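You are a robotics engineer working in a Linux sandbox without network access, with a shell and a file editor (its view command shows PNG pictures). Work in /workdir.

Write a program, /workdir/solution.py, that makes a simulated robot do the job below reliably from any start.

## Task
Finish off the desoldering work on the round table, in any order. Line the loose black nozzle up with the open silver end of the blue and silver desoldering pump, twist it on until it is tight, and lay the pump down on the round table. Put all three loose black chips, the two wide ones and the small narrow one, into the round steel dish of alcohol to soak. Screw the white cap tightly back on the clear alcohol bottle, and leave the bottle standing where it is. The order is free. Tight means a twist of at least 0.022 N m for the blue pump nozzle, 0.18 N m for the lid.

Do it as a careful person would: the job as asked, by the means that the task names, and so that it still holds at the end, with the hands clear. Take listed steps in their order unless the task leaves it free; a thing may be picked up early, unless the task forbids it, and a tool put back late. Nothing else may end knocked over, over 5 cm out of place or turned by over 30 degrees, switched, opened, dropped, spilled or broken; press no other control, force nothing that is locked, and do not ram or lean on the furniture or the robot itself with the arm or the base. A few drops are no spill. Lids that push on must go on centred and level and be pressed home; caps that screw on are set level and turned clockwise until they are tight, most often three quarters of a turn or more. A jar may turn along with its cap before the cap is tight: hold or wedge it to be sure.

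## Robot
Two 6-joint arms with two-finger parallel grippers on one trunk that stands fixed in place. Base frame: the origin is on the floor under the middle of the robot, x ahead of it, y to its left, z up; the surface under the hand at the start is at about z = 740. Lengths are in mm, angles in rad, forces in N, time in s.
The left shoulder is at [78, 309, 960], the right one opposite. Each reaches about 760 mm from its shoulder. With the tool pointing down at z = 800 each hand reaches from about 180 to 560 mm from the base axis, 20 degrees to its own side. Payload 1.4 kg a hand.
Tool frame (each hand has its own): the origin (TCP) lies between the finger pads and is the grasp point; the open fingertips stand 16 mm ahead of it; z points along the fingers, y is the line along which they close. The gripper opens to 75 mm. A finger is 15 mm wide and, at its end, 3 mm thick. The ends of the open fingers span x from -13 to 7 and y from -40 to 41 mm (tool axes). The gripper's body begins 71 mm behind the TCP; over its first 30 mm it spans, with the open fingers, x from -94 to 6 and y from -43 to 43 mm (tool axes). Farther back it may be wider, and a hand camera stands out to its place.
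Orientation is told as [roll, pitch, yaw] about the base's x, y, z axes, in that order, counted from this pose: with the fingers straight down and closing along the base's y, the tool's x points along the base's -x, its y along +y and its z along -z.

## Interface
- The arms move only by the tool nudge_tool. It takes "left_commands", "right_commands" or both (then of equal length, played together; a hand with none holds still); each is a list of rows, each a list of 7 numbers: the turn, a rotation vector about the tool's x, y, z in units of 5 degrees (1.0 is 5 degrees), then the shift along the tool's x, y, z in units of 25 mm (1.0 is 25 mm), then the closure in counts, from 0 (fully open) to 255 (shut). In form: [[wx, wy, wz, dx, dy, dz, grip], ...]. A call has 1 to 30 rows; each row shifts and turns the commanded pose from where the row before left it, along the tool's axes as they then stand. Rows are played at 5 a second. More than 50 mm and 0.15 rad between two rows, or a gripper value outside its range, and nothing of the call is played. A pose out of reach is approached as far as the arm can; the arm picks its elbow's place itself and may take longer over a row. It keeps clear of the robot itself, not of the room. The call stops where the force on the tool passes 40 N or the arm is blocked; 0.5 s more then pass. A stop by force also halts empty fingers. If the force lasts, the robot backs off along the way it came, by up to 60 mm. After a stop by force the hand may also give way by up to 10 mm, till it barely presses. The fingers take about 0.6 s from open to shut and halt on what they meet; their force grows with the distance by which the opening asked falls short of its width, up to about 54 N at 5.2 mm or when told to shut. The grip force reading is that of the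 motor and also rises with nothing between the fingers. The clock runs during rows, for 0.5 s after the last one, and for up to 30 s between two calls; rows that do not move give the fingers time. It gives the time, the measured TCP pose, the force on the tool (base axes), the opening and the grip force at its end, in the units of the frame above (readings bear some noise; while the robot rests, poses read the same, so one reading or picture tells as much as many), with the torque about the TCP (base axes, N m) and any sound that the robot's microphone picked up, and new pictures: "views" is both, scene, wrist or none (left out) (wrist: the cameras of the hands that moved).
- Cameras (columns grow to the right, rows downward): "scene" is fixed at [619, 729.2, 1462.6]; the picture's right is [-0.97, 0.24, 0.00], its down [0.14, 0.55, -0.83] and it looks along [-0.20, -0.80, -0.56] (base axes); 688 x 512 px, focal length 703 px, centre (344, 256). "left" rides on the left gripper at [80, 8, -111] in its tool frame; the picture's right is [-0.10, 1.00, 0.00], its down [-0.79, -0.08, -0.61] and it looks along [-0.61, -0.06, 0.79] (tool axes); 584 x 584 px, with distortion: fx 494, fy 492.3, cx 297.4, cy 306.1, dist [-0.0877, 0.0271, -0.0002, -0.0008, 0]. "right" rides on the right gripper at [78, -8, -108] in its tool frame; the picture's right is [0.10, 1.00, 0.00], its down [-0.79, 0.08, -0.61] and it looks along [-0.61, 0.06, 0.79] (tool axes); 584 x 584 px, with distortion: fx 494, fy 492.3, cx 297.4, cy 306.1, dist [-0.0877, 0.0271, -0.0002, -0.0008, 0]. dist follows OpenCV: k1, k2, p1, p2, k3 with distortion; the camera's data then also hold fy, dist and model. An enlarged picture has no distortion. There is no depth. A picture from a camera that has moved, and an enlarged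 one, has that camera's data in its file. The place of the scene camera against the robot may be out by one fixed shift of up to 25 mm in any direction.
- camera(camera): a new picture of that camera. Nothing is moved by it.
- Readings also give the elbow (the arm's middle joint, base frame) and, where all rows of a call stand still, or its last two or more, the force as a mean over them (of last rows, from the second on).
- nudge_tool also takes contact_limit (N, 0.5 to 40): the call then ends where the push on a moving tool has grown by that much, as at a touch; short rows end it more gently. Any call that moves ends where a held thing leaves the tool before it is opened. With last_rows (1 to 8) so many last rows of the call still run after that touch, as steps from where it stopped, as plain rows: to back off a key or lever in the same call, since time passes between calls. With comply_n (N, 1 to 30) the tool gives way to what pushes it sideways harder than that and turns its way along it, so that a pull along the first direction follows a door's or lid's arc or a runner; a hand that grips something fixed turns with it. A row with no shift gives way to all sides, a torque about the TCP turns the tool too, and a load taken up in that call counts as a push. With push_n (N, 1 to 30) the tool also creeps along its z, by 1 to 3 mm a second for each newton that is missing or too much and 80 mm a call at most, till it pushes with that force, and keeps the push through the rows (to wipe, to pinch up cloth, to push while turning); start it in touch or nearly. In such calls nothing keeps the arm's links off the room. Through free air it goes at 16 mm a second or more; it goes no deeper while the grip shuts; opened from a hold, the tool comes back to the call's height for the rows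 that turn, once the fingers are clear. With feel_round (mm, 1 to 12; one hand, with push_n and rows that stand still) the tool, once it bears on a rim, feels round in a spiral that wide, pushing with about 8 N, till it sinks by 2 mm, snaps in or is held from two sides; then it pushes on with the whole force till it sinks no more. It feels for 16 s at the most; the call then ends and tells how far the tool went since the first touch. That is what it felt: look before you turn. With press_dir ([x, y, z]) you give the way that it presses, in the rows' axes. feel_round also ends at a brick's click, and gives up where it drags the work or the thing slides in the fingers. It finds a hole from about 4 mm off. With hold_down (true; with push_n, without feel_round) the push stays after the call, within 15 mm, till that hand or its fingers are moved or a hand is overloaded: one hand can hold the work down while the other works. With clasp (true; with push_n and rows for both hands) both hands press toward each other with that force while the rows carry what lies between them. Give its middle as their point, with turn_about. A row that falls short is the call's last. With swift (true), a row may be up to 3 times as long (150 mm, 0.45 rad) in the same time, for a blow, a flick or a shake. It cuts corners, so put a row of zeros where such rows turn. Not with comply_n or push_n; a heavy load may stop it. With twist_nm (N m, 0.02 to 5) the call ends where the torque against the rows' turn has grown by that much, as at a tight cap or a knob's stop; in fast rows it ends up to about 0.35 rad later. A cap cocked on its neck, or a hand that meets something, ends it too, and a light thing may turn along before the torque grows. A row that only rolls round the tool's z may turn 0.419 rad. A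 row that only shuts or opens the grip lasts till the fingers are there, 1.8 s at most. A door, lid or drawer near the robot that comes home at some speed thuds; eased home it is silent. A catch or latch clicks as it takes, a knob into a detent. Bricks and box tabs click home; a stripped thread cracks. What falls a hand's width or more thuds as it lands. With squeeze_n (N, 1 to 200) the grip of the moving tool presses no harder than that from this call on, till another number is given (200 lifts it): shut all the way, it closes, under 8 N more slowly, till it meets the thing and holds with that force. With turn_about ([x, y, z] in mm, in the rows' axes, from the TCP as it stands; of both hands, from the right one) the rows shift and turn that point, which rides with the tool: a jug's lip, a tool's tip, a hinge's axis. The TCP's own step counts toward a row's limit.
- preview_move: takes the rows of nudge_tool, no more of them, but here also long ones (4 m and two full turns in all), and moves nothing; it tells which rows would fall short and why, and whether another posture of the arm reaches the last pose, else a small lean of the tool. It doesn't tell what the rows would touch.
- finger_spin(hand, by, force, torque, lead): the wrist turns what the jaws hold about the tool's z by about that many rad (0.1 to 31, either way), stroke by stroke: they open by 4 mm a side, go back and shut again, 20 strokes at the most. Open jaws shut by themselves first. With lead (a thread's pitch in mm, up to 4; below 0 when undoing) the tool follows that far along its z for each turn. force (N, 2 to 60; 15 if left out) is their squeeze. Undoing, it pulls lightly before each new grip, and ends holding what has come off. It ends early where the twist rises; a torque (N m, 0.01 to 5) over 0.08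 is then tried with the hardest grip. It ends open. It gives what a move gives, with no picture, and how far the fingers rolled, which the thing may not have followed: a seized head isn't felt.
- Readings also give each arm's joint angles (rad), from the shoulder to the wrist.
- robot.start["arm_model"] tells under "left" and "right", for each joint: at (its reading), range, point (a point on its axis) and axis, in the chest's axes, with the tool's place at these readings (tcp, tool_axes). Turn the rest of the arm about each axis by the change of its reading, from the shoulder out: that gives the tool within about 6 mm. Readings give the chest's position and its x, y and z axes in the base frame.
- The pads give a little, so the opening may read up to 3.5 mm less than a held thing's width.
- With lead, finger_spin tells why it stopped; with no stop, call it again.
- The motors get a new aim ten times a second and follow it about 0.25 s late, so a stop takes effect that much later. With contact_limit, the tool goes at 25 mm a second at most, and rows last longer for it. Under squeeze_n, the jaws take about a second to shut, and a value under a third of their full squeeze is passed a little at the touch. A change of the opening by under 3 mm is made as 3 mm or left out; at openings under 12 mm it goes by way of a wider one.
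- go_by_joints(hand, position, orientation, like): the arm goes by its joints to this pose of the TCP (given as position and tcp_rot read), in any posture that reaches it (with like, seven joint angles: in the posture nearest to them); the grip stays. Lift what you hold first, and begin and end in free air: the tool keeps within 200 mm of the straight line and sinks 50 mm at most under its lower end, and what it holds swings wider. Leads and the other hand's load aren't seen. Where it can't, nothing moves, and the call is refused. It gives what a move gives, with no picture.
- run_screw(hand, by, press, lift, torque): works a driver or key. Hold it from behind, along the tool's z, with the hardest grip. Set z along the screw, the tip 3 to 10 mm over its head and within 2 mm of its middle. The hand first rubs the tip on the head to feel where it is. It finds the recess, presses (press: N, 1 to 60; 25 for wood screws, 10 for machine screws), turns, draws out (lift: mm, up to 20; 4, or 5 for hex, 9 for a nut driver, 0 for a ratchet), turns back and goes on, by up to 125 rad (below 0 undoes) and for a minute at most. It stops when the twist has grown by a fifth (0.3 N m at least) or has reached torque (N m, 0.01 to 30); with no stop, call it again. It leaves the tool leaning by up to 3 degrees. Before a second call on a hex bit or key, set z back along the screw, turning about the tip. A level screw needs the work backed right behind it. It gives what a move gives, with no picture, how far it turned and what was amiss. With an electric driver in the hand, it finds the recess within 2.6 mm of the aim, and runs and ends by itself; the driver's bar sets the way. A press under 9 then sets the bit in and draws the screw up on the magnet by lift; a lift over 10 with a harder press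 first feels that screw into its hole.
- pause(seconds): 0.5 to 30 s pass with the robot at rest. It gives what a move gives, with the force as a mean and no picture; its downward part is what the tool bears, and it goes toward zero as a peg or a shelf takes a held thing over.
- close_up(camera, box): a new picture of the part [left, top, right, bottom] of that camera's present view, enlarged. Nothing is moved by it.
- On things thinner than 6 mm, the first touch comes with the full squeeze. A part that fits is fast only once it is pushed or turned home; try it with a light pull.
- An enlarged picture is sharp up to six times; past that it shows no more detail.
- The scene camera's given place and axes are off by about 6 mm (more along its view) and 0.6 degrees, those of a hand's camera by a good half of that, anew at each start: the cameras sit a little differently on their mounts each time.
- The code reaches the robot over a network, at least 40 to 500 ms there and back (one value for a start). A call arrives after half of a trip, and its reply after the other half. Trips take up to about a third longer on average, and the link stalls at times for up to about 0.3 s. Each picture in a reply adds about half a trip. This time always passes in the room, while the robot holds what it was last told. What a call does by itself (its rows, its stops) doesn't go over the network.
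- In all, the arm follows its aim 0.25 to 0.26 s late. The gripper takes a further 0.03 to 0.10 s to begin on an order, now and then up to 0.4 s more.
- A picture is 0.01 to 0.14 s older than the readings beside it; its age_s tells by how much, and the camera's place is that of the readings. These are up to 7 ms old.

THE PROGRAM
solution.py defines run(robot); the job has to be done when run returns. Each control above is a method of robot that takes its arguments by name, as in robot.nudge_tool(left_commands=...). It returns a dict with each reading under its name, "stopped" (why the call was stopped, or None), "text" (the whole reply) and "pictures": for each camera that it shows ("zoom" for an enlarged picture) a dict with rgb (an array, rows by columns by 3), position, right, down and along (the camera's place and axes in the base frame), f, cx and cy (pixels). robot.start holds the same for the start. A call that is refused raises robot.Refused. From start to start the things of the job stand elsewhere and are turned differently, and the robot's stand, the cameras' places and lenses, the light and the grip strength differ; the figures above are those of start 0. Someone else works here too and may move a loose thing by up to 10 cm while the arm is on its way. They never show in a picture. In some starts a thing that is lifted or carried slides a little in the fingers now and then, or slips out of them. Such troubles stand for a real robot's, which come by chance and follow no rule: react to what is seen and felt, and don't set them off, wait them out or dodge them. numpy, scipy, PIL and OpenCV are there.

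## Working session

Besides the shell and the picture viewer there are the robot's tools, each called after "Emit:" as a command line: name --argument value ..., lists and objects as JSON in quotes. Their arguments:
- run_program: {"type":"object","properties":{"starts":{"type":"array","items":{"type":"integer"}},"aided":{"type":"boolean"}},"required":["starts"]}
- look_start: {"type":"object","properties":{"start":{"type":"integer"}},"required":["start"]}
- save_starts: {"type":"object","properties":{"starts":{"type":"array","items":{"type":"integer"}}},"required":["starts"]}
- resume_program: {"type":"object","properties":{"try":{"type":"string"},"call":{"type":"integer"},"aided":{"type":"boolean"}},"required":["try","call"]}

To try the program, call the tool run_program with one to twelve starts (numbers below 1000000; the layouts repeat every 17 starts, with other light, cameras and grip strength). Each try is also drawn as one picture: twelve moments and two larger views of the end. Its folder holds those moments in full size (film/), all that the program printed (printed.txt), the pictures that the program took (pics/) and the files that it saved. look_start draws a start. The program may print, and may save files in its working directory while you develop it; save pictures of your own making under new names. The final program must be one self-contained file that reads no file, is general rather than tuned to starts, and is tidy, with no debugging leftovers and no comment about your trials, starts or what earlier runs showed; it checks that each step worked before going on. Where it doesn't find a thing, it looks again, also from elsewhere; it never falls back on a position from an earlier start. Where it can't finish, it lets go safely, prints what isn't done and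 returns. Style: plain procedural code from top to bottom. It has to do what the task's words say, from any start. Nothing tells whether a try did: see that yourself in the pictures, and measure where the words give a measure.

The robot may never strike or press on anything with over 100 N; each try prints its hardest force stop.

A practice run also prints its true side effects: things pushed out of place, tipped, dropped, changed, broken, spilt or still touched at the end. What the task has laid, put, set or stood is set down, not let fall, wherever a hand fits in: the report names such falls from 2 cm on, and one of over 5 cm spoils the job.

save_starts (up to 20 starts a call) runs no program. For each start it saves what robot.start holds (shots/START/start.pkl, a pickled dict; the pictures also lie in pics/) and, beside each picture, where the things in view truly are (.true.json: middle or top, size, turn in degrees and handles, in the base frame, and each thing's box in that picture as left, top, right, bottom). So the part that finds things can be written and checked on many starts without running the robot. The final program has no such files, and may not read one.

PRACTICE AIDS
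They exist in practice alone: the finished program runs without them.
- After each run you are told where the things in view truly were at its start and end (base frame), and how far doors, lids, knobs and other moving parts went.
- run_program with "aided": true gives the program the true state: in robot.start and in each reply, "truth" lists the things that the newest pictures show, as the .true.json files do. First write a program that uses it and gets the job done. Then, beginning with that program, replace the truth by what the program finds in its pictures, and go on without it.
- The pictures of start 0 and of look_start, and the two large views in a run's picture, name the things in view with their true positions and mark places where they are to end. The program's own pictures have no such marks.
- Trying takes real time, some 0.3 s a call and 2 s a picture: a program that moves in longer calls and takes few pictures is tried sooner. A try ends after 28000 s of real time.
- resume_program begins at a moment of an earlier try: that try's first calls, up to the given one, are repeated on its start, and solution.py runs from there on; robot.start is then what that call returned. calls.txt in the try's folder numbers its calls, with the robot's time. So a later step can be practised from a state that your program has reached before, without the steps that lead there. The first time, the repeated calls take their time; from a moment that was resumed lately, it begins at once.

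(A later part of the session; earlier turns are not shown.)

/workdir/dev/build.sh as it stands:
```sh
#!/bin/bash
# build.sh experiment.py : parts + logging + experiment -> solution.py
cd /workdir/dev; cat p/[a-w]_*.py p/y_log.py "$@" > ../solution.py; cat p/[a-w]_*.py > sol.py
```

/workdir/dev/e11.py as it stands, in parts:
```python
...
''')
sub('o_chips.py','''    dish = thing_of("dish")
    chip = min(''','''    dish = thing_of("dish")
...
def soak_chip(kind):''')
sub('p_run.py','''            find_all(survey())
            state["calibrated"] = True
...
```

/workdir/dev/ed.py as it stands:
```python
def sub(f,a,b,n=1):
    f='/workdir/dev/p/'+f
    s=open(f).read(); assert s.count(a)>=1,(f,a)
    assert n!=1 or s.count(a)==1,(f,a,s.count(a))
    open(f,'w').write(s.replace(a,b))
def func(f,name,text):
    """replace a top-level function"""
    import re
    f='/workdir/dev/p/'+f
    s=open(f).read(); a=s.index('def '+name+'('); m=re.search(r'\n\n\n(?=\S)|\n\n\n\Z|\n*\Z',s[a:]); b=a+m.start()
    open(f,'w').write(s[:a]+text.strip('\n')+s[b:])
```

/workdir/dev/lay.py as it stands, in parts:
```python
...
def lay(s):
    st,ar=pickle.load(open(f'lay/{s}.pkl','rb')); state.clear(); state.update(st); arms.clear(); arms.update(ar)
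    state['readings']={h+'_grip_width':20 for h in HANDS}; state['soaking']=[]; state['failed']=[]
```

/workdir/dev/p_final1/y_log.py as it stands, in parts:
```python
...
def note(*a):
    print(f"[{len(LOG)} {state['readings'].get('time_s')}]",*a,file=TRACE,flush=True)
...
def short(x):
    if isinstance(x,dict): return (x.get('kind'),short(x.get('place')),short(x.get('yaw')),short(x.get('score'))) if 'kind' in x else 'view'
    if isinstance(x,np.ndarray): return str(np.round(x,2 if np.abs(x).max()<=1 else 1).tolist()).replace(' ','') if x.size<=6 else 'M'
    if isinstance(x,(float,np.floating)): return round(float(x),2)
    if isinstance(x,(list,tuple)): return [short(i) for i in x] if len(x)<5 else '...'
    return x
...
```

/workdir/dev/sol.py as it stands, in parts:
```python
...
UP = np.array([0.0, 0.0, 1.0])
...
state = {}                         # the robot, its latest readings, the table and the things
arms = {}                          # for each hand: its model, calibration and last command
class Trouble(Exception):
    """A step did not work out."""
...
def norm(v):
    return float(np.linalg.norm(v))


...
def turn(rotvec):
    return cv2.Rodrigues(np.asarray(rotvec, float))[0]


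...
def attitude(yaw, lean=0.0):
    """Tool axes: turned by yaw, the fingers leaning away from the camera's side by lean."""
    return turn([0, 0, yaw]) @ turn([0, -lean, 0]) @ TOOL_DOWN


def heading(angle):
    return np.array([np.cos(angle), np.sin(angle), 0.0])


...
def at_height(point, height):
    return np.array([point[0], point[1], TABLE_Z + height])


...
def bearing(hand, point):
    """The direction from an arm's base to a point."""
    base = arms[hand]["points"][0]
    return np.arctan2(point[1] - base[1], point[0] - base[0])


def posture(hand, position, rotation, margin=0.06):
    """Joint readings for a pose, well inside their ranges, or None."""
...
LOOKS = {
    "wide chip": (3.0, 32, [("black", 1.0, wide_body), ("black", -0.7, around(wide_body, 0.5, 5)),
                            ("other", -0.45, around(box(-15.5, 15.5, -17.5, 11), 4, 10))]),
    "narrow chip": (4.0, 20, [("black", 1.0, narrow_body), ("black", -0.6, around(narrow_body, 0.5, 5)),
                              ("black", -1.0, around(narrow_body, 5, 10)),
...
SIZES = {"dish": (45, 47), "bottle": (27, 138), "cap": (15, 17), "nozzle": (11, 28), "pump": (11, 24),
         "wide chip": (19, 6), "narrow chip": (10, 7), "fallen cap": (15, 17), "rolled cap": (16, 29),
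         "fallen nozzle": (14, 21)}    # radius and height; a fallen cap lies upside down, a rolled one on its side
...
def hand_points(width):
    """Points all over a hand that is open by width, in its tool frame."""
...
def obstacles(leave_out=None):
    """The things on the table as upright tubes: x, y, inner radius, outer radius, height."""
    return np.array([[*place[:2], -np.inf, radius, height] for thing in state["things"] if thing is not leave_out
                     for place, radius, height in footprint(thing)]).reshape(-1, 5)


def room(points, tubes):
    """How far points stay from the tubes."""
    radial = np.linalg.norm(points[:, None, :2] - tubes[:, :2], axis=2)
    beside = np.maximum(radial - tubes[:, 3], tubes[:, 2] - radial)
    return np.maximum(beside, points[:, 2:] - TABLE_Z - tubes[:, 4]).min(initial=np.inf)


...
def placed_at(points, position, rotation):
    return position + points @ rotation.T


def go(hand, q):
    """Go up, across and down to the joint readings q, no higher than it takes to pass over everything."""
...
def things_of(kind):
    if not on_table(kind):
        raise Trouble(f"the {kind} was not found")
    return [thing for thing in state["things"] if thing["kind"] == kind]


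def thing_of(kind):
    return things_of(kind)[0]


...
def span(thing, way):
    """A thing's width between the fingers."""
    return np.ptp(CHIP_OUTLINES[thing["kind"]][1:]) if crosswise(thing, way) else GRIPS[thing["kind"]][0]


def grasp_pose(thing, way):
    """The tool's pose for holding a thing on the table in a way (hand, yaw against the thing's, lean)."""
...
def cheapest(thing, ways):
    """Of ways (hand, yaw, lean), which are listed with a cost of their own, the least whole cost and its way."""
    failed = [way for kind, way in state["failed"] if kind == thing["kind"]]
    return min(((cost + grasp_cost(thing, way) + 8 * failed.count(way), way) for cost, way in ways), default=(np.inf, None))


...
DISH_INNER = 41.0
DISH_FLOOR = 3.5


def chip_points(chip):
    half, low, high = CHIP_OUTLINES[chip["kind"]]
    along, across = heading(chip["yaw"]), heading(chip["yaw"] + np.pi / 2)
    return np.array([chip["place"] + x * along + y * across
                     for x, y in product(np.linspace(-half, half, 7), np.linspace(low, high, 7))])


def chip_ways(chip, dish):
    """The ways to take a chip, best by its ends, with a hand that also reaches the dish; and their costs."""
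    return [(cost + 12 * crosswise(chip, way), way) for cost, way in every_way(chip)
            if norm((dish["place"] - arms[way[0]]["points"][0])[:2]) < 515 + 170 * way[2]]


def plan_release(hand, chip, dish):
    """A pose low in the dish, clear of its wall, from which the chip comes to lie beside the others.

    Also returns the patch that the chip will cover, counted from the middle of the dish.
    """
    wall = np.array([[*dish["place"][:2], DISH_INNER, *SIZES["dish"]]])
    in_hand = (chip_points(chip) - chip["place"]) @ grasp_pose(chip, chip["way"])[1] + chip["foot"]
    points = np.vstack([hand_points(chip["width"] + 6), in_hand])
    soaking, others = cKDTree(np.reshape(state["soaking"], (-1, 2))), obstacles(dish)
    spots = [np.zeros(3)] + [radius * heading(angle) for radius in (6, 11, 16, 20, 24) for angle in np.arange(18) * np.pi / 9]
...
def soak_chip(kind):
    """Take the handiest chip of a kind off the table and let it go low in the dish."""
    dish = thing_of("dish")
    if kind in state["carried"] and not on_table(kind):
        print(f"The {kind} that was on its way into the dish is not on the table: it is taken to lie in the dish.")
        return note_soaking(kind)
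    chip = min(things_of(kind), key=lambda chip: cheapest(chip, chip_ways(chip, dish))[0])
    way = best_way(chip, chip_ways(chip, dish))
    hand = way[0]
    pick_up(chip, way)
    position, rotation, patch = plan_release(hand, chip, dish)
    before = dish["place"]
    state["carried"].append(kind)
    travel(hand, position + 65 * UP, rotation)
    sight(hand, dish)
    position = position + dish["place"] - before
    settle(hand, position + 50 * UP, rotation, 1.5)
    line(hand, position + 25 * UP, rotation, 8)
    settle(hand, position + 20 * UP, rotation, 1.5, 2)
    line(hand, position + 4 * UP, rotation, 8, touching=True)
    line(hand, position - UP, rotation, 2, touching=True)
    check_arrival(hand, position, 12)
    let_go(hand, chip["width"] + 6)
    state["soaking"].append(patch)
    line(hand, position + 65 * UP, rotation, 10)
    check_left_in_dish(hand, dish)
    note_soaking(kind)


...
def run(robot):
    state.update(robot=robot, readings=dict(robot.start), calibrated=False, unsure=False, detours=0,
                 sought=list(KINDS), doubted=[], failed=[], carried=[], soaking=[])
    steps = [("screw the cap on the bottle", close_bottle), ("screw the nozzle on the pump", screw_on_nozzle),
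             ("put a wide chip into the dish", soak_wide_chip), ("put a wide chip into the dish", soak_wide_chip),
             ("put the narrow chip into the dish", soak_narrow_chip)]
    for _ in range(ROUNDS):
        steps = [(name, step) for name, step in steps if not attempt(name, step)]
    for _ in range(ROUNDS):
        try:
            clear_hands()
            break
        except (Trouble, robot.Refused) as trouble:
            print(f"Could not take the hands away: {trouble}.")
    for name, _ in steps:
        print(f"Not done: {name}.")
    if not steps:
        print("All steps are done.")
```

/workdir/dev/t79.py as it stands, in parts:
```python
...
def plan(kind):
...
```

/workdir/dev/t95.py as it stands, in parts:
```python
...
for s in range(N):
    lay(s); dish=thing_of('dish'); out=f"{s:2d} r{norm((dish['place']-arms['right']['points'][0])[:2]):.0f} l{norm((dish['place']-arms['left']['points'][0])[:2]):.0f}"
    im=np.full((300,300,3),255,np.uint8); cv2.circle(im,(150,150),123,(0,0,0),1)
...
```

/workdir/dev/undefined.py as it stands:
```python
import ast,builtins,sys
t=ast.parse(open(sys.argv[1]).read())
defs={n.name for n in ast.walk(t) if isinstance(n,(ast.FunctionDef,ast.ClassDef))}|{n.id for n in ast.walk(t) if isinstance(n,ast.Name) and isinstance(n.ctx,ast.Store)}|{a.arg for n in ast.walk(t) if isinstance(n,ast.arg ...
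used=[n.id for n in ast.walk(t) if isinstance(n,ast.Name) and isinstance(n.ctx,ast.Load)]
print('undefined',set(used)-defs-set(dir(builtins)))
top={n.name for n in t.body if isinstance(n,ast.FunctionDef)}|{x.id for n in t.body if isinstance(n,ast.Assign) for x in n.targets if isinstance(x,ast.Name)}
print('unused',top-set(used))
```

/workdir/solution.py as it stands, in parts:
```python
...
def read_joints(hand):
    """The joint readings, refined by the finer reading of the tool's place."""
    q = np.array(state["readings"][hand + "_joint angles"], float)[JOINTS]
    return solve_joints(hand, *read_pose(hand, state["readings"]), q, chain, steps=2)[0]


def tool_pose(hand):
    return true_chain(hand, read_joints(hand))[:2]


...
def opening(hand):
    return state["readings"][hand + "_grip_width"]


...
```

View /tmp/plan.png

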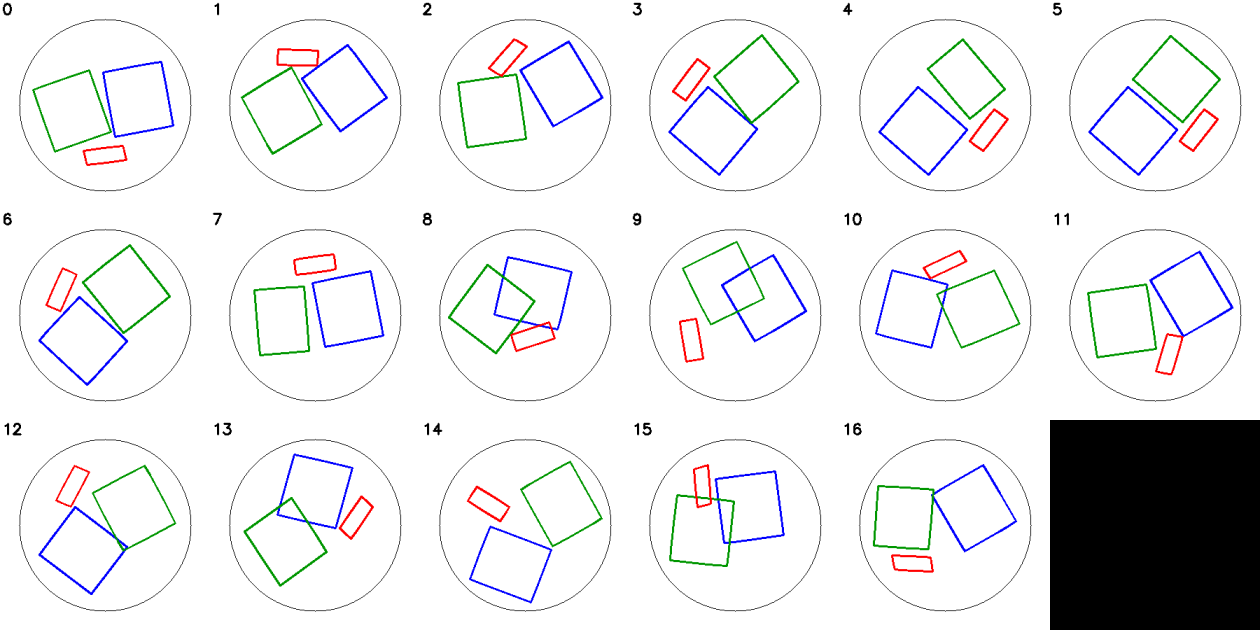

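```bash
cd /workdir/dev; python3 - <<'E'
from ed import *
func('o_chips.py','plan_release','''
def releases(chip, way, dish):
    """The best poses low in the dish and clear of its wall at which a chip that is held in a way can be let go.

    Returns their costs, the poses, and for each the points of the dish's floor that the chip will cover.
    """
    hand, (position, rotation) = way[0], grasp_pose(chip, way)
    in_hand = (chip_points(chip) - position) @ rotation
    points = np.vstack([hand_points(span(chip, way) + 5), in_hand])
    spots = np.array([radius * heading(angle) for radius in (2, 7, 12, 16, 20, 24) for angle in np.arange(24) * np.pi / 12])
    options, others = [], obstacles(dish)
    for roll, lean, bank in product(np.linspace(-1.9, 1.9, 15), RELEASE_LEANS, (0.0, -0.17, 0.17, -0.34, 0.34)):
        rotation = attitude(bearing(hand, dish["place"]) + roll, lean) @ turn([bank, 0, 0])
        corners = in_hand @ rotation.T
        middle = np.r_[corners.mean(0)[:2], corners[:, 2].min()]
        if posture(hand, at_height(dish["place"], 70) - middle, rotation, 0.15) is None:
            continue
        offsets, corners = points @ rotation.T - middle, corners - middle
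        if room(at_height(dish["place"], DISH_FLOOR) + offsets, others) < 8:
            continue
        low = offsets[offsets[:, 2] < SIZES["dish"][1]]
        radial = np.linalg.norm((spots[:, None] + low)[..., :2], axis=2)
        beside = np.maximum(DISH_INNER - radial, radial - SIZES["dish"][0])
        drops = np.array([3.0, 7.0, 11.0])
        free = np.maximum(beside, low[:, 2] + DISH_FLOOR + drops[:, None, None] - SIZES["dish"][1]).min(2)
        costs = 40 * np.maximum(4 - free, 0) + 0.04 * (drops[:, None] + corners[:, 2].mean()) ** 2 + 8 * (lean > 0.6) + 5 * abs(bank)
        options += [(cost, at_height(dish["place"] + spot, DISH_FLOOR + drop) - middle, rotation, spot + corners)
                    for spot, cost, drop in zip(spots, costs.min(0), drops[costs.argmin(0)])]
    if not options:
        raise Trouble("the dish cannot be reached")
    least = min(option[0] for option in options)
    options = [option for option in options if option[0] < least + 25]
    patches = [cKDTree(corners[:, :2]).query(FLOOR_POINTS, distance_upper_bound=3.5)[0] < np.inf for *_, corners in options]
    return np.array([option[0] for option in options]), [option[1:3] for option in options], np.array(patches, np.float32)


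def plan_release(chip, dish):
    """A pose from which a held chip comes to lie beside the others and leaves room for a wide one still to come.

    Also returns the points of the dish's floor that the chip will cover.
    """
    hand = chip["way"][0]
    costs, poses, patches = releases(chip, chip["way"], dish)
    costs += OVERLAP * patches @ state["soaking"] / patches.mean(1)
    for other in state["things"]:
        cost, way = cheapest(other, chip_ways(other, dish)) if other["kind"] == "wide chip" else (np.inf, None)
        if cost < np.inf:
            later_costs, _, later_patches = releases(other, way, dish)
            costs += (later_costs + OVERLAP * (patches + state["soaking"]) @ later_patches.T / later_patches.mean(1)).min(1)
    for best in np.argsort(costs):
        position, rotation = poses[best]
        points = placed_at(hand_points(chip["width"] + 6), position, rotation)
        if room(points, obstacles(dish)) > 8 and posture(hand, position + 65 * UP, rotation) is not None:
            return position, rotation, patches[best]
    raise Trouble("the dish cannot be reached")
''')
sub('o_chips.py','''DISH_FLOOR = 3.5
''','''DISH_FLOOR = 3.5
RELEASE_LEANS = (-0.1, 0.0, 0.1, 0.25, 0.4, 0.55, 0.7)
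FLOOR_POINTS = np.array(list(product(np.arange(-38, 39, 2.5), repeat=2)))    # counted from the dish's middle
OVERLAP = 120 / len(FLOOR_POINTS)    # the cost of one chip lying on another
''')
sub('o_chips.py','plan_release(hand, chip, dish)\n','plan_release(chip, dish)\n')
sub('o_chips.py','state["soaking"].append(patch)','state["soaking"] += patch')
sub('p_run.py','soaking=[])','soaking=np.zeros(len(FLOOR_POINTS), np.float32))')
E
cat p/[a-w]_*.py > sol.py
cat > t96.py <<'E'
from lay import *
import time
from multiprocessing import Pool
def one(s):
    lay(s); state['soaking']=np.zeros(len(FLOOR_POINTS),np.float32); dish=thing_of('dish'); out=f"{s:2d} r{norm((dish['place']-arms['right']['points'][0])[:2]):.0f}"
    im=np.full((300,300,3),255,np.uint8); cv2.circle(im,(150,150),123,(0,0,0),1); pts=[]
    for k,kind in enumerate(('wide chip','wide chip','narrow chip')):
        chip=min(things_of(kind), key=lambda chip: cheapest(chip, chip_ways(chip, dish))[0])
        way=cheapest(chip,chip_ways(chip,dish))[1]; hand=way[0]
        p,R=grasp_pose(chip,way)
        chip.update(way=way,lean=way[2],width=span(chip,way)-.8,foot=(chip['place']-p)@R)
        state['things']=[t for t in state['things'] if t is not chip]
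        t=time.time(); pos,rot,patch=plan_release(chip,dish); t=time.time()-t
        P=placed_at((chip_points(chip)-p)@R,pos,rot); c=(P-dish['place'])[:,:2]
        ov=np.mean(cKDTree(np.reshape(pts,(-1,2))).query(c)[0]<3); pts.append(c)
        state['soaking']+=patch
        wall=np.array([[*dish['place'][:2],DISH_INNER,*SIZES['dish']]])
        out+=f" | {hand[0]} pl{way[2]:.2f} rl{np.arccos(-rot[2,2]):.2f} b{rot[2,1]:.2f} ov{ov:.2f} w{room(placed_at(hand_points(chip['width']+6),pos,rot),wall):.1f} fall{P[:,2].mean()-743.5:.0f} {t:.1f}s"
        cv2.polylines(im,[cv2.convexHull((150-3*c[:,::-1]).astype(np.int32))],True,[(255,0,0),(0,150,0),(0,0,255)][k],2)
    cv2.putText(im,str(s),(3,20),0,.7,(0,0,0),2); print(out,flush=True); return im
tiles=[one(s) for s in range(17)]
while len(tiles)%6: tiles.append(np.zeros_like(tiles[0]))
cv2.imwrite('/tmp/plan.png',cv2.resize(np.vstack([np.hstack(tiles[i:i+6]) for i in range(0,len(tiles),6)]),None,fx=.7,fy=.7,interpolation=cv2.INTER_AREA))
E
python3 t96.py
```

```text
 0 r470 | r pl0.25 rl0.10 b0.00 ov0.00 w4.0 fall9 5.5s | r pl0.25 rl0.10 b0.00 ov0.04 w4.0 fall9 1.9s | r pl0.55 rl0.20 b0.17 ov0.02 w4.4 fall10 3.3s
 1 r517 | r pl0.25 rl0.10 b0.00 ov0.00 w4.2 fall12 4.2s | r pl0.25 rl0.20 b0.17 ov0.00 w4.2 fall8 1.9s | r pl0.25 rl0.64 b-0.28 ov0.00 w4.2 fall11 2.4s
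 2 r464 | r pl0.25 rl0.55 b0.00 ov0.00 w4.2 fall11 4.7s | r pl0.25 rl0.10 b0.00 ov0.00 w5.0 fall9 2.6s | r pl0.00 rl0.70 b0.00 ov0.00 w4.6 fall10 2.8s
 3 r501 | r pl0.25 rl0.10 b0.00 ov0.00 w4.2 fall9 4.2s | l pl0.25 rl0.10 b0.00 ov0.10 w4.3 fall9 1.8s | r pl0.25 rl0.64 b0.28 ov0.00 w4.2 fall11 3.6s
 4 r419 | r pl0.25 rl0.10 b0.00 ov0.00 w4.1 fall9 5.4s | r pl0.70 rl0.00 b0.00 ov0.00 w4.1 fall12 3.4s | r pl0.00 rl0.10 b0.00 ov0.00 w4.2 fall11 2.9s
 5 r466 | r pl0.25 rl0.10 b0.00 ov0.00 w4.1 fall9 5.0s | r pl0.25 rl0.00 b0.00 ov0.04 w4.1 fall11 1.8s | r pl0.25 rl0.00 b0.00 ov0.00 w4.0 fall12 2.7s
 6 r500 | r pl0.25 rl0.10 b0.00 ov0.00 w4.6 fall9 5.0s | r pl0.25 rl0.10 b0.00 ov0.04 w5.4 fall13 1.9s | r pl0.25 rl0.64 b0.28 ov0.06 w4.2 fall11 2.5s
 7 r504 | r pl0.25 rl0.10 b0.00 ov0.00 w4.1 fall9 4.3s | r pl0.70 rl0.00 b0.00 ov0.00 w4.0 fall12 2.4s | r pl0.25 rl0.64 b-0.28 ov0.00 w4.2 fall11 2.4s
 8 r561 | r pl0.40 rl0.42 b0.32 ov0.00 w4.4 fall14 3.1s | r pl0.40 rl0.57 b0.14 ov0.10 w4.5 fall11 1.4s | r pl0.55 rl0.43 b-0.16 ov0.18 w3.6 fall13 2.0s
 9 r505 | r pl0.25 rl0.10 b0.00 ov0.00 w5.4 fall13 4.2s | l pl0.40 rl0.57 b0.14 ov0.02 w4.1 fall11 1.5s | r pl0.00 rl0.57 b0.14 ov0.00 w4.2 fall15 2.5s
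10 r553 | r pl0.25 rl0.55 b0.00 ov0.00 w4.0 fall11 3.3s | r pl0.25 rl0.30 b-0.16 ov0.00 w3.8 fall14 1.6s | l pl0.70 rl0.35 b0.33 ov0.29 w4.7 fall11 1.6s
11 r499 | r pl0.25 rl0.55 b0.00 ov0.00 w4.2 fall11 3.8s | r pl0.25 rl0.10 b0.00 ov0.00 w4.9 fall9 1.8s | r pl0.70 rl0.35 b-0.33 ov0.16 w4.1 fall11 3.8s
12 r480 | r pl0.25 rl0.10 b0.00 ov0.00 w4.3 fall9 4.6s | r pl0.25 rl0.10 b0.00 ov0.04 w5.4 fall13 2.4s | r pl0.25 rl0.70 b0.00 ov0.00 w4.7 fall9 3.9s
13 r554 | l pl0.55 rl0.42 b-0.32 ov0.00 w5.3 fall16 3.1s | r pl0.25 rl0.55 b0.00 ov0.06 w3.9 fall8 1.5s | r pl0.70 rl0.35 b-0.33 ov0.02 w4.1 fall8 1.8s
14 r461 | r pl0.25 rl0.10 b0.00 ov0.00 w4.4 fall12 4.1s | r pl0.25 rl0.55 b0.00 ov0.00 w4.6 fall11 1.8s | r pl0.25 rl0.17 b0.17 ov0.02 w4.4 fall10 2.6s
15 r543 | r pl0.25 rl0.30 b-0.16 ov0.00 w4.0 fall14 3.2s | r pl0.25 rl0.55 b0.00 ov0.08 w4.4 fall11 1.3s | r pl0.70 rl0.35 b-0.33 ov0.08 w4.1 fall8 2.0s
16 r505 | r pl0.25 rl0.10 b0.00 ov0.00 w4.9 fall9 4.0s | r pl0.55 rl0.00 b0.00 ov0.00 w5.2 fall13 2.1s | r pl0.70 rl0.72 b0.13 ov0.00 w3.7 fall8 3.1s
```

View /tmp/plan.png

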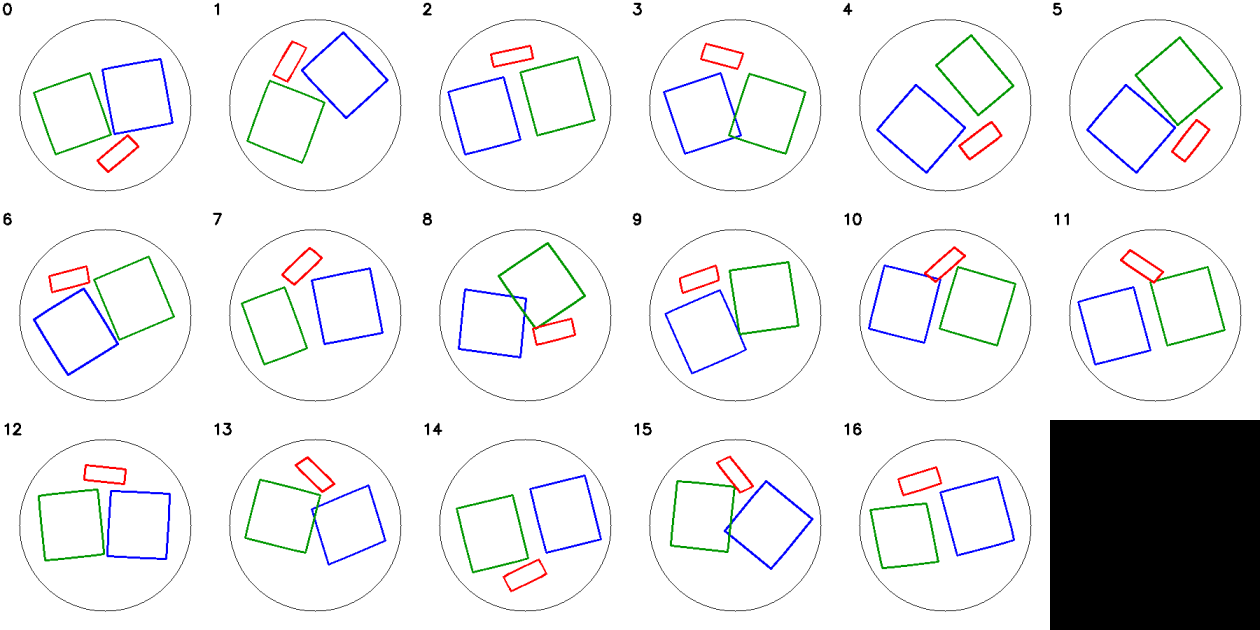

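```bash
cd /workdir/dev
cat x25.py; cat rs.py; cat tr.sh; cat dishes.py
```

```text
def screw_on_nozzle(): pass
def soak_chip(kind): pass
_check_arrival=check_arrival
def check_arrival(hand,position,slack):
    d=tool_pose(hand)[0]-position
    if norm(d)>slack*0.6: note('ARRIVAL',hand,short(d),slack,[f.name for f in traceback.extract_stack()[-5:-1]])
    _check_arrival(hand,position,slack)
import sys,glob,re,os,pickle,numpy as np
for r in sorted(glob.glob(f'../runs/{sys.argv[1]}_*'),key=lambda r:int(r.split('start')[1])):
    T=open(r+'/trace.txt').read().replace("'",'').split('\n')
    pecks=sum('touch' in t and ' cap from' in t for t in T)-1
    tw=[(m.group(1)[0],float(m.group(2)),float(m.group(3)),float(m.group(4))) for m in (re.search(r'twist -> (\w+) \[\S+, (\S+)\] .*Mz=(\S+) .*yaw=(\S+)',t) for t in T) if m]
    first=[float(m.group(1)) for m in (re.search(r'plan_tightening.*\[(\S+), \S+\]\]$',t) for t in T) if m]
    cap=''.join(t[0] for t in tw if t[1]>0.1); noz=''.join(t[0] for t in tw if t[1]<0.1)
    cm=[abs(t[2]) for t in tw if t[1]>0.1 and t[0]=='T']
    capturn=sum(first[-1]-t[3] for t in tw if t[1]>0.1) if first else 0
    rel=[m.group(1) for m in (re.search(r'chip from \[\S+\] miss \S+ foot \[\S+,\S+,7(\S+)\]',t) for t in T) if m][1::2]
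    low={}
    for t in T:
        m=re.search(r'fit_round -> .* (\S+)\] \((\w+, [\d.]+)',t)
        if m: low[m.group(2)]=min(low.get(m.group(2),9),float(m.group(1)))
        m=re.search(r'(refine_flat|find) -> \((dish|[a-z ]*chip|pump), \S+, \S+, (\S+)\)',t)
        if m and (m.group(1)=='refine_flat' or m.group(2)=='dish'): low[m.group(2)]=min(low.get(m.group(2),9),float(m.group(3)))
    N={'far, 13.6':'cap','whole, 24.85':'bot','sides, 13.8':'cob','near, 9.84':'noz','whole, 9.25':'mou','wide chip':'wi','narrow chip':'na','pump':'pu','dish':'di'}
    F=max((np.linalg.norm(eval(m.group(1))) for m in (re.search(r' F (\[.*?\])',t) for t in T) if m),default=0)
    print(r.split('start')[1],f'pk{pecks} cap {cap} {np.degrees(capturn):.0f}° Mz{max(cm,default=0):.2f} noz {noz} rel',*rel,'|',*(f'{N.get(k,k)}{int(100*v)}' for k,v in low.items()),f'| F{F:.0f} unreg{sum("unregistered" in t for t in T)}', [t.split('SOUND')[1][:40] for t in T if 'SOUND' in t] or '')
#!/bin/bash
# tr.sh run [pattern] : compact trace
sed -e 's/\[-\?0\.0,-\?0\.0,1\.0\], //' -e 's/,740\.0\]/]/g' -e 's/,-\?0\.0\]/]/g' -e "s/salvaged//; s/'//g" -e 's/ -> None//' /workdir/runs/$1/trace.txt | grep -E "${2:-.}" | cut -c1-${3:-200}
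from ld import *
ims=[]
for run in sorted(glob.glob(f'../runs/{sys.argv[1]}_*'),key=lambda r:int(r.split('start')[1])):
    run=os.path.basename(run); LOG,F=replay(run)
    T=open(f'../runs/{run}/trace.txt').read().split('\n')
    i=[int(t.split()[0][1:]) for t in T if 'check_left_in_dish' in t][-1]
    j=[p[0] for p in pictures(LOG) if p[0]<i and p[2]][-1]
    v=logview(LOG,j,LOG[j][1]['camera'])
    d=[t for t in state['things'] if t['kind']=='dish'][0]['place']
    c=crop(v,d+[0,0,22],50,210); ims.append(c if c is not None else cv2.resize(v['rgb'],(210,210)))
save(ims,6)
```

```bash
cd /workdir/dev; cat > x26.py <<'E'
_check_arrival=check_arrival
def check_arrival(hand,position,slack):
    d=tool_pose(hand)[0]-position
    if norm(d)>slack*0.6: note('ARRIVAL',hand,short(d),slack,[f.name for f in traceback.extract_stack()[-5:-1]],np.round(read_joints(hand),2).tolist(),state['readings'][hand+'_force'])
    _check_arrival(hand,position,slack)
_grasp=grasp
def grasp(hand,name,width,squeeze):
    try: _grasp(hand,name,width,squeeze)
    except Trouble: note('MISSED',name,width,opening(hand)); raise
E
./build.sh x26.py; python3 undefined.py 2>&1 | tail -3; python3 -c "import ast;ast.parse(open('../solution.py').read())"
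```

```text
    t=ast.parse(open(sys.argv[1]).read())
                     ~~~~~~~~^^^
IndexError: list index out of range
```

Emit:
run_program --starts '[332,313,335,217,314,316,321,309,307,322]'

```text
start 332: the program ran to its end; ended at 955 s after 460 calls; force stops 0; side effects: none; picture: runs/042_start332/film.png
truly, at the start (base frame, mm): alcohol bottle middle [422.0, 192.0, 806.0], turned -84.0 degrees; salvaged KVM3618T driver chip middle [390.0, -37.0, 742.0], turned 1.0 degrees; wash dish middle [516.0, -64.0, 763.0], turned -45.0 degrees; salvaged KVM3618 driver chip middle [375.0, -107.0, 742.0], turned -79.0 degrees; logic chip middle [448.0, -23.0, 743.0], turned 6.0 degrees; blue desoldering pump middle [384.0, 56.0, 750.0], turned -52.0 degrees; round table top [530.0, 35.0, 740.0], turned -45.0 degrees; lid middle [290.0, 106.0, 748.0], turned -45.0 degrees; blue pump release button middle [395.0, 65.0, 761.0], slid to -0.0 (shut 0.0, open 2.0); blue pump plunger middle [434.0, 95.0, 753.0], slid to -0.0 (shut 0.0, open 26.0); blue pump nozzle middle [332.0, -49.0, 753.0], turned -45.0 degrees; newspaper middle [621.0, 135.0, 744.0], its own corners [[462.0, 112.0, 740.0], [489.0, 82.0, 740.0], [687.0, 262.0, 740.0], [661.0, 291.0, 740.0]], 57% lying open
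truly, at the end (base frame, mm): alcohol bottle middle [426.0, 187.0, 806.0], turned -91.0 degrees; salvaged KVM3618T driver chip middle [528.0, -81.0, 749.0], turned 33.0 degrees; wash dish middle [516.0, -64.0, 763.0], turned -45.0 degrees; blue desoldering pump middle [382.0, 58.0, 750.0], turned -53.0 degrees; round table top [530.0, 35.0, 740.0], turned -45.0 degrees; lid middle [426.0, 187.0, 868.0], turned 29.0 degrees
truly, parts that move: blue pump release button slides from 0 (shut) to 2 (open) mm: -0 at the start, -0 to -0 on the way, -0 at the end; blue pump plunger slides from 0 (shut) to 26 (open) mm: -0 at the start, -0 to -0 on the way, -0 at the end
An attempt to screw the cap on the bottle failed: the right hand did not get where it was sent.
An attempt to put a wide chip into the dish failed: the wide chip is not where it was.
All steps are done.

start 313: the program ran to its end; ended at 838 s after 447 calls; force stops 0; side effects: none; picture: runs/042_start313/film.png
truly, at the start (base frame, mm): alcohol bottle middle [490.0, 130.0, 806.0], turned 3.0 degrees; salvaged KVM3618T driver chip middle [451.0, -67.0, 742.0], turned 90.0 degrees; wash dish middle [520.0, -107.0, 763.0], turned -140.0 degrees; salvaged KVM3618 driver chip middle [507.0, -225.0, 742.0], turned -158.0 degrees; logic chip middle [413.0, -110.0, 743.0], turned 36.0 degrees; blue desoldering pump middle [419.0, 21.0, 750.0], turned -52.0 degrees; round table top [566.0, 0.0, 740.0], turned -45.0 degrees; blue pump nozzle middle [368.0, -85.0, 753.0], turned -45.0 degrees; blue pump release button middle [430.0, 30.0, 761.0], slid to -0.0 (shut 0.0, open 2.0); lid middle [325.0, 71.0, 748.0], turned -45.0 degrees; blue pump plunger middle [469.0, 60.0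, 753.0], slid to -0.0 (shut 0.0, open 26.0); blue soldering iron middle [659.0, -197.0, 755.0], turned -97.0 degrees
truly, at the end (base frame, mm): alcohol bottle middle [489.0, 129.0, 806.0], turned 2.0 degrees; wash dish middle [520.0, -107.0, 763.0], turned -140.0 degrees; blue desoldering pump middle [417.0, 21.0, 750.0], turned -53.0 degrees; round table top [566.0, 0.0, 740.0], turned -45.0 degrees
truly, parts that move: blue pump release button slides from 0 (shut) to 2 (open) mm: -0 at the start, -0 to -0 on the way, -0 at the end; blue pump plunger slides from 0 (shut) to 26 (open) mm: -0 at the start, -0 to -0 on the way, -0 at the end; green pump plunger slides from 0 (shut) to 26 (open) mm: -0 at the start, -0 to -0 on the way, -0 at the end
An attempt to screw the cap on the bottle failed: the right hand did not get where it was sent.
All steps are done.

start 335: the program ran to its end; ended at 732 s after 446 calls; force stops 0; side effects: none; picture: runs/042_start335/film.png
truly, at the start (base frame, mm): alcohol bottle middle [473.0, 158.0, 806.0], turned -89.0 degrees; salvaged KVM3618T driver chip middle [423.0, -198.0, 742.0], turned -39.0 degrees; wash dish middle [490.0, -101.0, 763.0], turned 24.0 degrees; salvaged KVM3618 driver chip middle [452.0, -245.0, 742.0], turned -88.0 degrees; logic chip middle [385.0, -139.0, 743.0], turned 55.0 degrees; blue desoldering pump middle [384.0, -14.0, 750.0], turned -52.0 degrees; round table top [530.0, -35.0, 740.0], turned -45.0 degrees; blue pump nozzle middle [332.0, -120.0, 753.0], turned -45.0 degrees; blue pump release button middle [395.0, -6.0, 761.0], slid to -0.0 (shut 0.0, open 2.0); lid middle [290.0, 35.0, 748.0], turned -45.0 degrees; blue pump plunger middle [434.0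, 24.0, 753.0], slid to -0.0 (shut 0.0, open 26.0); white pocket screwdriver middle [650.0, -110.0, 746.0], turned 174.0 degrees; blue soldering iron middle [624.0, -232.0, 755.0], turned -97.0 degrees
truly, at the end (base frame, mm): alcohol bottle middle [478.0, 154.0, 806.0], turned -86.0 degrees; salvaged KVM3618T driver chip middle [507.0, -96.0, 747.0], turned -83.0 degrees; wash dish middle [491.0, -103.0, 763.0], turned 23.0 degrees; logic chip middle [495.0, -133.0, 749.0], turned 23.0 degrees; blue desoldering pump middle [388.0, -16.0, 750.0], turned -50.0 degrees; round table top [530.0, -35.0, 740.0], turned -45.0 degrees
truly, parts that move: blue pump release button slides from 0 (shut) to 2 (open) mm: -0 at the start, -0 to -0 on the way, -0 at the end; blue pump plunger slides from 0 (shut) to 26 (open) mm: -0 at the start, -0 to -0 on the way, -0 at the end
An attempt to put the narrow chip into the dish failed: the fingers missed the narrow chip.
All steps are done.

start 217: the program ran to its end; ended at 847 s after 473 calls; force stops 0; side effects: none; picture: runs/042_start217/film.png
truly, at the start (base frame, mm): alcohol bottle middle [496.0, 277.0, 806.0], turned 62.0 degrees; salvaged KVM3618T driver chip middle [509.0, 41.0, 742.0], turned -158.0 degrees; wash dish middle [552.0, -28.0, 763.0], turned -45.0 degrees; salvaged KVM3618 driver chip middle [502.0, -129.0, 742.0], turned 48.0 degrees; logic chip middle [512.0, -86.0, 743.0], turned -45.0 degrees; blue desoldering pump middle [419.0, 92.0, 750.0], turned -52.0 degrees; round table top [566.0, 71.0, 740.0], turned -45.0 degrees; blue pump nozzle middle [368.0, -14.0, 753.0], turned -45.0 degrees; blue pump release button middle [430.0, 101.0, 761.0], slid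 to -0.0 (shut 0.0, open 2.0); lid middle [325.0, 142.0, 748.0], turned -45.0 degrees; blue pump plunger middle [469.0, 131.0, 753.0], slid to -0.0 (shut 0.0, open 26.0); blue soldering iron middle [659.0, -126.0, 755.0], turned -97.0 degrees; white pocket screwdriver middle [686.0, -4.0, 746.0], turned 174.0 degrees
truly, at the end (base frame, mm): alcohol bottle middle [499.0, 278.0, 806.0], turned 61.0 degrees; wash dish middle [552.0, -28.0, 763.0], turned -45.0 degrees; salvaged KVM3618 driver chip middle [560.0, -11.0, 749.0], turned 78.0 degrees; blue desoldering pump middle [420.0, 94.0, 750.0], turned -54.0 degrees; round table top [566.0, 71.0, 740.0], turned -45.0 degrees; lid middle [499.0, 278.0, 868.0], turned -3.0 degrees
truly, parts that move: blue pump release button slides from 0 (shut) to 2 (open) mm: -0 at the start, -0 to -0 on the way, -0 at the end; blue pump plunger slides from 0 (shut) to 26 (open) mm: -0 at the start, -0 to -0 on the way, -0 at the end
An attempt to screw the cap on the bottle failed: the right hand did not get where it was sent.
All steps are done.

start 314: the program ran to its end; ended at 686 s after 370 calls; force stops 0; side effects: none; picture: runs/042_start314/film.png
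truly, at the start (base frame, mm): alcohol bottle middle [512.0, 118.0, 806.0], turned 123.0 degrees; salvaged KVM3618T driver chip middle [529.0, -233.0, 742.0], turned -76.0 degrees; wash dish middle [587.0, -134.0, 763.0], turned -45.0 degrees; salvaged KVM3618 driver chip middle [582.0, -293.0, 742.0], turned 19.0 degrees; logic chip middle [499.0, -122.0, 743.0], turned -137.0 degrees; blue desoldering pump middle [454.0, -14.0, 750.0], turned -52.0 degrees; round table top [601.0, -35.0, 740.0], turned -45.0 degrees; blue pump nozzle middle [403.0, -120.0, 753.0], turned -45.0 degrees; lid middle [361.0, 35.0, 748.0], turned -45.0 degrees; blue pump plunger middle [505.0, 25.0, 753.0], slid to -0.0 (shut 0.0, open 26.0)
truly, at the end (base frame, mm): alcohol bottle middle [511.0, 118.0, 806.0], turned 122.0 degrees; wash dish middle [587.0, -134.0, 763.0], turned -45.0 degrees; salvaged KVM3618 driver chip middle [600.0, -141.0, 749.0], turned 35.0 degrees; logic chip middle [571.0, -148.0, 748.0], turned -55.0 degrees; blue desoldering pump middle [456.0, -13.0, 750.0], turned -52.0 degrees; round table top [601.0, -35.0, 740.0], turned -45.0 degrees
truly, parts that move: blue pump plunger slides from 0 (shut) to 26 (open) mm: -0 at the start, -0 to -0 on the way, -0 at the end; blue pump release button slides from 0 (shut) to 2 (open) mm: -0 at the start, -0 to -0 on the way, -0 at the end
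All steps are done.

start 316: the program ran to its end; ended at 851 s after 513 calls; force stops 0; side effects: none; picture: runs/042_start316/film.png
truly, at the start (base frame, mm): alcohol bottle middle [464.0, 187.0, 806.0], turned 113.0 degrees; salvaged KVM3618T driver chip middle [459.0, -117.0, 742.0], turned 94.0 degrees; wash dish middle [542.0, -50.0, 763.0], turned 130.0 degrees; salvaged KVM3618 driver chip middle [511.0, -172.0, 742.0], turned 9.0 degrees; logic chip middle [476.0, -22.0, 743.0], turned 21.0 degrees; blue desoldering pump middle [454.0, 56.0, 750.0], turned -52.0 degrees; round table top [601.0, 35.0, 740.0], turned -45.0 degrees; blue pump nozzle middle [403.0, -49.0, 753.0], turned -45.0 degrees; lid middle [361.0, 106.0, 748.0], turned -45.0 degrees; blue pump release button middle [466.0, 65.0, 761.0], slid to -0.0 (shut 0.0, open 2.0); blue pump plunger middle [505.0, 95.0, 753.0], slid to -0.0 (shut 0.0, open 26.0)
truly, at the end (base frame, mm): alcohol bottle middle [466.0, 188.0, 806.0], turned 108.0 degrees; wash dish middle [542.0, -50.0, 763.0], turned 130.0 degrees; salvaged KVM3618 driver chip middle [557.0, -61.0, 750.0], turned -150.0 degrees; blue desoldering pump middle [460.0, 56.0, 750.0], turned -53.0 degrees; round table top [601.0, 35.0, 740.0], turned -45.0 degrees
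truly, parts that move: blue pump release button slides from 0 (shut) to 2 (open) mm: -0 at the start, -0 to -0 on the way, -0 at the end; blue pump plunger slides from 0 (shut) to 26 (open) mm: -0 at the start, -0 to -0 on the way, -0 at the end; green pump plunger slides from 0 (shut) to 26 (open) mm: -0 at the start, -0 to -0 on the way, -0 at the end
An attempt to put a wide chip into the dish failed: the wide chip is not where it was.
An attempt to put a wide chip into the dish failed: the right hand did not get where it was sent.
All steps are done.

start 321: the program ran to its end; ended at 739 s after 342 calls; force stops 0; side effects: none; picture: runs/042_start321/film.png
truly, at the start (base frame, mm): alcohol bottle middle [429.0, 79.0, 806.0], turned -91.0 degrees; salvaged KVM3618T driver chip middle [509.0, -164.0, 742.0], turned 127.0 degrees; wash dish middle [574.0, -100.0, 763.0], turned -127.0 degrees; salvaged KVM3618 driver chip middle [554.0, -282.0, 742.0], turned -151.0 degrees; logic chip middle [485.0, -115.0, 743.0], turned 151.0 degrees; blue desoldering pump middle [454.0, -14.0, 750.0], turned -52.0 degrees; round table top [601.0, -35.0, 740.0], turned -45.0 degrees; lid middle [361.0, 35.0, 748.0], turned -45.0 degrees; blue pump release button middle [466.0, -6.0, 761.0], slid to -0.0 (shut 0.0, open 2.0); blue pump nozzle middle [403.0, -120.0, 753.0], turned -45.0 degrees; blue pump plunger middle [505.0, 24.0, 753.0], slid to -0.0 (shut 0.0, open 26.0)
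truly, at the end (base frame, mm): alcohol bottle middle [427.0, 80.0, 806.0], turned -98.0 degrees; wash dish middle [574.0, -100.0, 763.0], turned -127.0 degrees; logic chip middle [593.0, -84.0, 747.0], turned 14.0 degrees; blue desoldering pump middle [454.0, -12.0, 750.0], turned -52.0 degrees; round table top [601.0, -35.0, 740.0], turned -45.0 degrees
truly, parts that move: blue pump release button slides from 0 (shut) to 2 (open) mm: -0 at the start, -0 to -0 on the way, -0 at the end; blue pump plunger slides from 0 (shut) to 26 (open) mm: -0 at the start, -0 to -0 on the way, -0 at the end; green pump plunger slides from 0 (shut) to 26 (open) mm: -0 at the start, -0 to -0 on the way, -0 at the end; green pump release button slides from 0 (shut) to 2 (open) mm: -0 at the start, -0 to -0 on the way, -0 at the end
All steps are done.

start 309: the program ran to its end; ended at 693 s after 367 calls; force stops 0; side effects: none; picture: runs/042_start309/film.png
truly, at the start (base frame, mm): alcohol bottle middle [450.0, 205.0, 806.0], turned -102.0 degrees; salvaged KVM3618T driver chip middle [406.0, -97.0, 742.0], turned -119.0 degrees; wash dish middle [465.0, 6.0, 763.0], turned 49.0 degrees; salvaged KVM3618 driver chip middle [482.0, -188.0, 742.0], turned -61.0 degrees; logic chip middle [454.0, -115.0, 743.0], turned 163.0 degrees; blue desoldering pump middle [384.0, 56.0, 750.0], turned -52.0 degrees; round table top [530.0, 35.0, 740.0], turned -45.0 degrees; blue pump nozzle middle [332.0, -49.0, 753.0], turned -45.0 degrees; blue pump release button middle [395.0, 65.0, 761.0], slid to -0.0 (shut 0.0, open 2.0); lid middle [290.0, 106.0, 748.0], turned -45.0 degrees; blue pump plunger middle [434.0, 95.0, 753.0], slid to -0.0 (shut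 0.0, open 26.0); blue soldering iron middle [624.0, -161.0, 755.0], turned -97.0 degrees; white pocket screwdriver middle [650.0, -39.0, 746.0], turned 174.0 degrees
truly, at the end (base frame, mm): alcohol bottle middle [450.0, 204.0, 806.0], turned -110.0 degrees; salvaged KVM3618T driver chip middle [461.0, 1.0, 749.0], turned -32.0 degrees; wash dish middle [465.0, 6.0, 763.0], turned 49.0 degrees; logic chip middle [477.0, 23.0, 752.0], turned 167.0 degrees; blue desoldering pump middle [388.0, 58.0, 750.0], turned -52.0 degrees; round table top [530.0, 35.0, 740.0], turned -45.0 degrees; lid middle [450.0, 204.0, 868.0], turned 20.0 degrees
truly, parts that move: blue pump release button slides from 0 (shut) to 2 (open) mm: -0 at the start, -0 to -0 on the way, -0 at the end; blue pump plunger slides from 0 (shut) to 26 (open) mm: -0 at the start, -0 to -0 on the way, -0 at the end; green pump plunger slides from 0 (shut) to 26 (open) mm: -0 at the start, -0 to -0 on the way, -0 at the end
An attempt to put a wide chip into the dish failed: the wide chip slipped out of the right hand.
The wide chip that was on its way into the dish is not on the table: it is taken to lie in the dish.
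All steps are done.

start 307: the program ran to its end; ended at 595 s after 333 calls; force stops 0; side effects: none; picture: runs/042_start307/film.png
truly, at the start (base frame, mm): alcohol bottle middle [423.0, 144.0, 806.0], turned -93.0 degrees; salvaged KVM3618T driver chip middle [436.0, -72.0, 742.0], turned 137.0 degrees; wash dish middle [523.0, -94.0, 763.0], turned 147.0 degrees; salvaged KVM3618 driver chip middle [546.0, -265.0, 742.0], turned 69.0 degrees; logic chip middle [513.0, -216.0, 743.0], turned -60.0 degrees; blue desoldering pump middle [419.0, 21.0, 750.0], turned -52.0 degrees; round table top [566.0, 0.0, 740.0], turned -45.0 degrees; lid middle [325.0, 71.0, 748.0], turned -45.0 degrees; blue pump nozzle middle [368.0, -85.0, 753.0], turned -45.0 degrees; blue pump release button middle [430.0, 30.0, 761.0], slid to -0.0 (shut 0.0, open 2.0); blue pump plunger middle [469.0, 60.0, 753.0], slid to -0.0 (shut 0.0, open 26.0); newspaper middle [657.0, 100.0, 744.0], its own corners [[498.0, 76.0, 740.0], [524.0, 46.0, 740.0], [722.0, 227.0, 740.0], [697.0, 256.0, 740.0]], 57% lying open
truly, at the end (base frame, mm): alcohol bottle middle [425.0, 142.0, 806.0], turned -92.0 degrees; salvaged KVM3618T driver chip middle [535.0, -110.0, 746.0], turned -145.0 degrees; wash dish middle [523.0, -94.0, 763.0], turned 147.0 degrees; blue desoldering pump middle [419.0, 24.0, 750.0], turned -51.0 degrees; round table top [566.0, 0.0, 740.0], turned -45.0 degrees
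truly, parts that move: blue pump release button slides from 0 (shut) to 2 (open) mm: -0 at the start, -0 to -0 on the way, -0 at the end; blue pump plunger slides from 0 (shut) to 26 (open) mm: -0 at the start, -0 to -0 on the way, -0 at the end
All steps are done.

start 322: the program ran to its end; ended at 710 s after 421 calls; force stops 0; side effects: none; picture: runs/042_start322/film.png
truly, at the start (base frame, mm): alcohol bottle middle [486.0, 133.0, 806.0], turned 60.0 degrees; salvaged KVM3618T driver chip middle [589.0, -140.0, 742.0], turned -146.0 degrees; wash dish middle [513.0, -82.0, 763.0], turned 52.0 degrees; salvaged KVM3618 driver chip middle [538.0, -263.0, 742.0], turned -148.0 degrees; logic chip middle [467.0, -138.0, 743.0], turned -41.0 degrees; blue desoldering pump middle [454.0, -14.0, 750.0], turned -52.0 degrees; round table top [601.0, -35.0, 740.0], turned -45.0 degrees; blue pump nozzle middle [403.0, -120.0, 753.0], turned -45.0 degrees; lid middle [361.0, 35.0, 748.0], turned -45.0 degrees; blue pump release button middle [466.0, -5.0, 761.0], slid to -0.0 (shut 0.0, open 2.0); blue pump plunger middle [505.0, 25.0, 753.0], slid to -0.0 (shut 0.0, open 26.0)
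truly, at the end (base frame, mm): alcohol bottle middle [485.0, 132.0, 806.0], turned 60.0 degrees; salvaged KVM3618T driver chip middle [520.0, -66.0, 749.0], turned 99.0 degrees; wash dish middle [513.0, -82.0, 763.0], turned 52.0 degrees; logic chip middle [498.0, -68.0, 747.0], turned -92.0 degrees; blue desoldering pump middle [447.0, -9.0, 750.0], turned -58.0 degrees; round table top [601.0, -35.0, 740.0], turned -45.0 degrees
truly, parts that move: blue pump release button slides from 0 (shut) to 2 (open) mm: -0 at the start, -0 to -0 on the way, -0 at the end; blue pump plunger slides from 0 (shut) to 26 (open) mm: -0 at the start, -0 to -0 on the way, -0 at the end; green pump plunger slides from 0 (shut) to 26 (open) mm: -0 at the start, -0 to -0 on the way, -0 at the end; green pump release button slides from 0 (shut) to 2 (open) mm: -0 at the start, -0 to -0 on the way, -0 at the end
An attempt to put a wide chip into the dish failed: the fingers missed the wide chip.
All steps are done.
```

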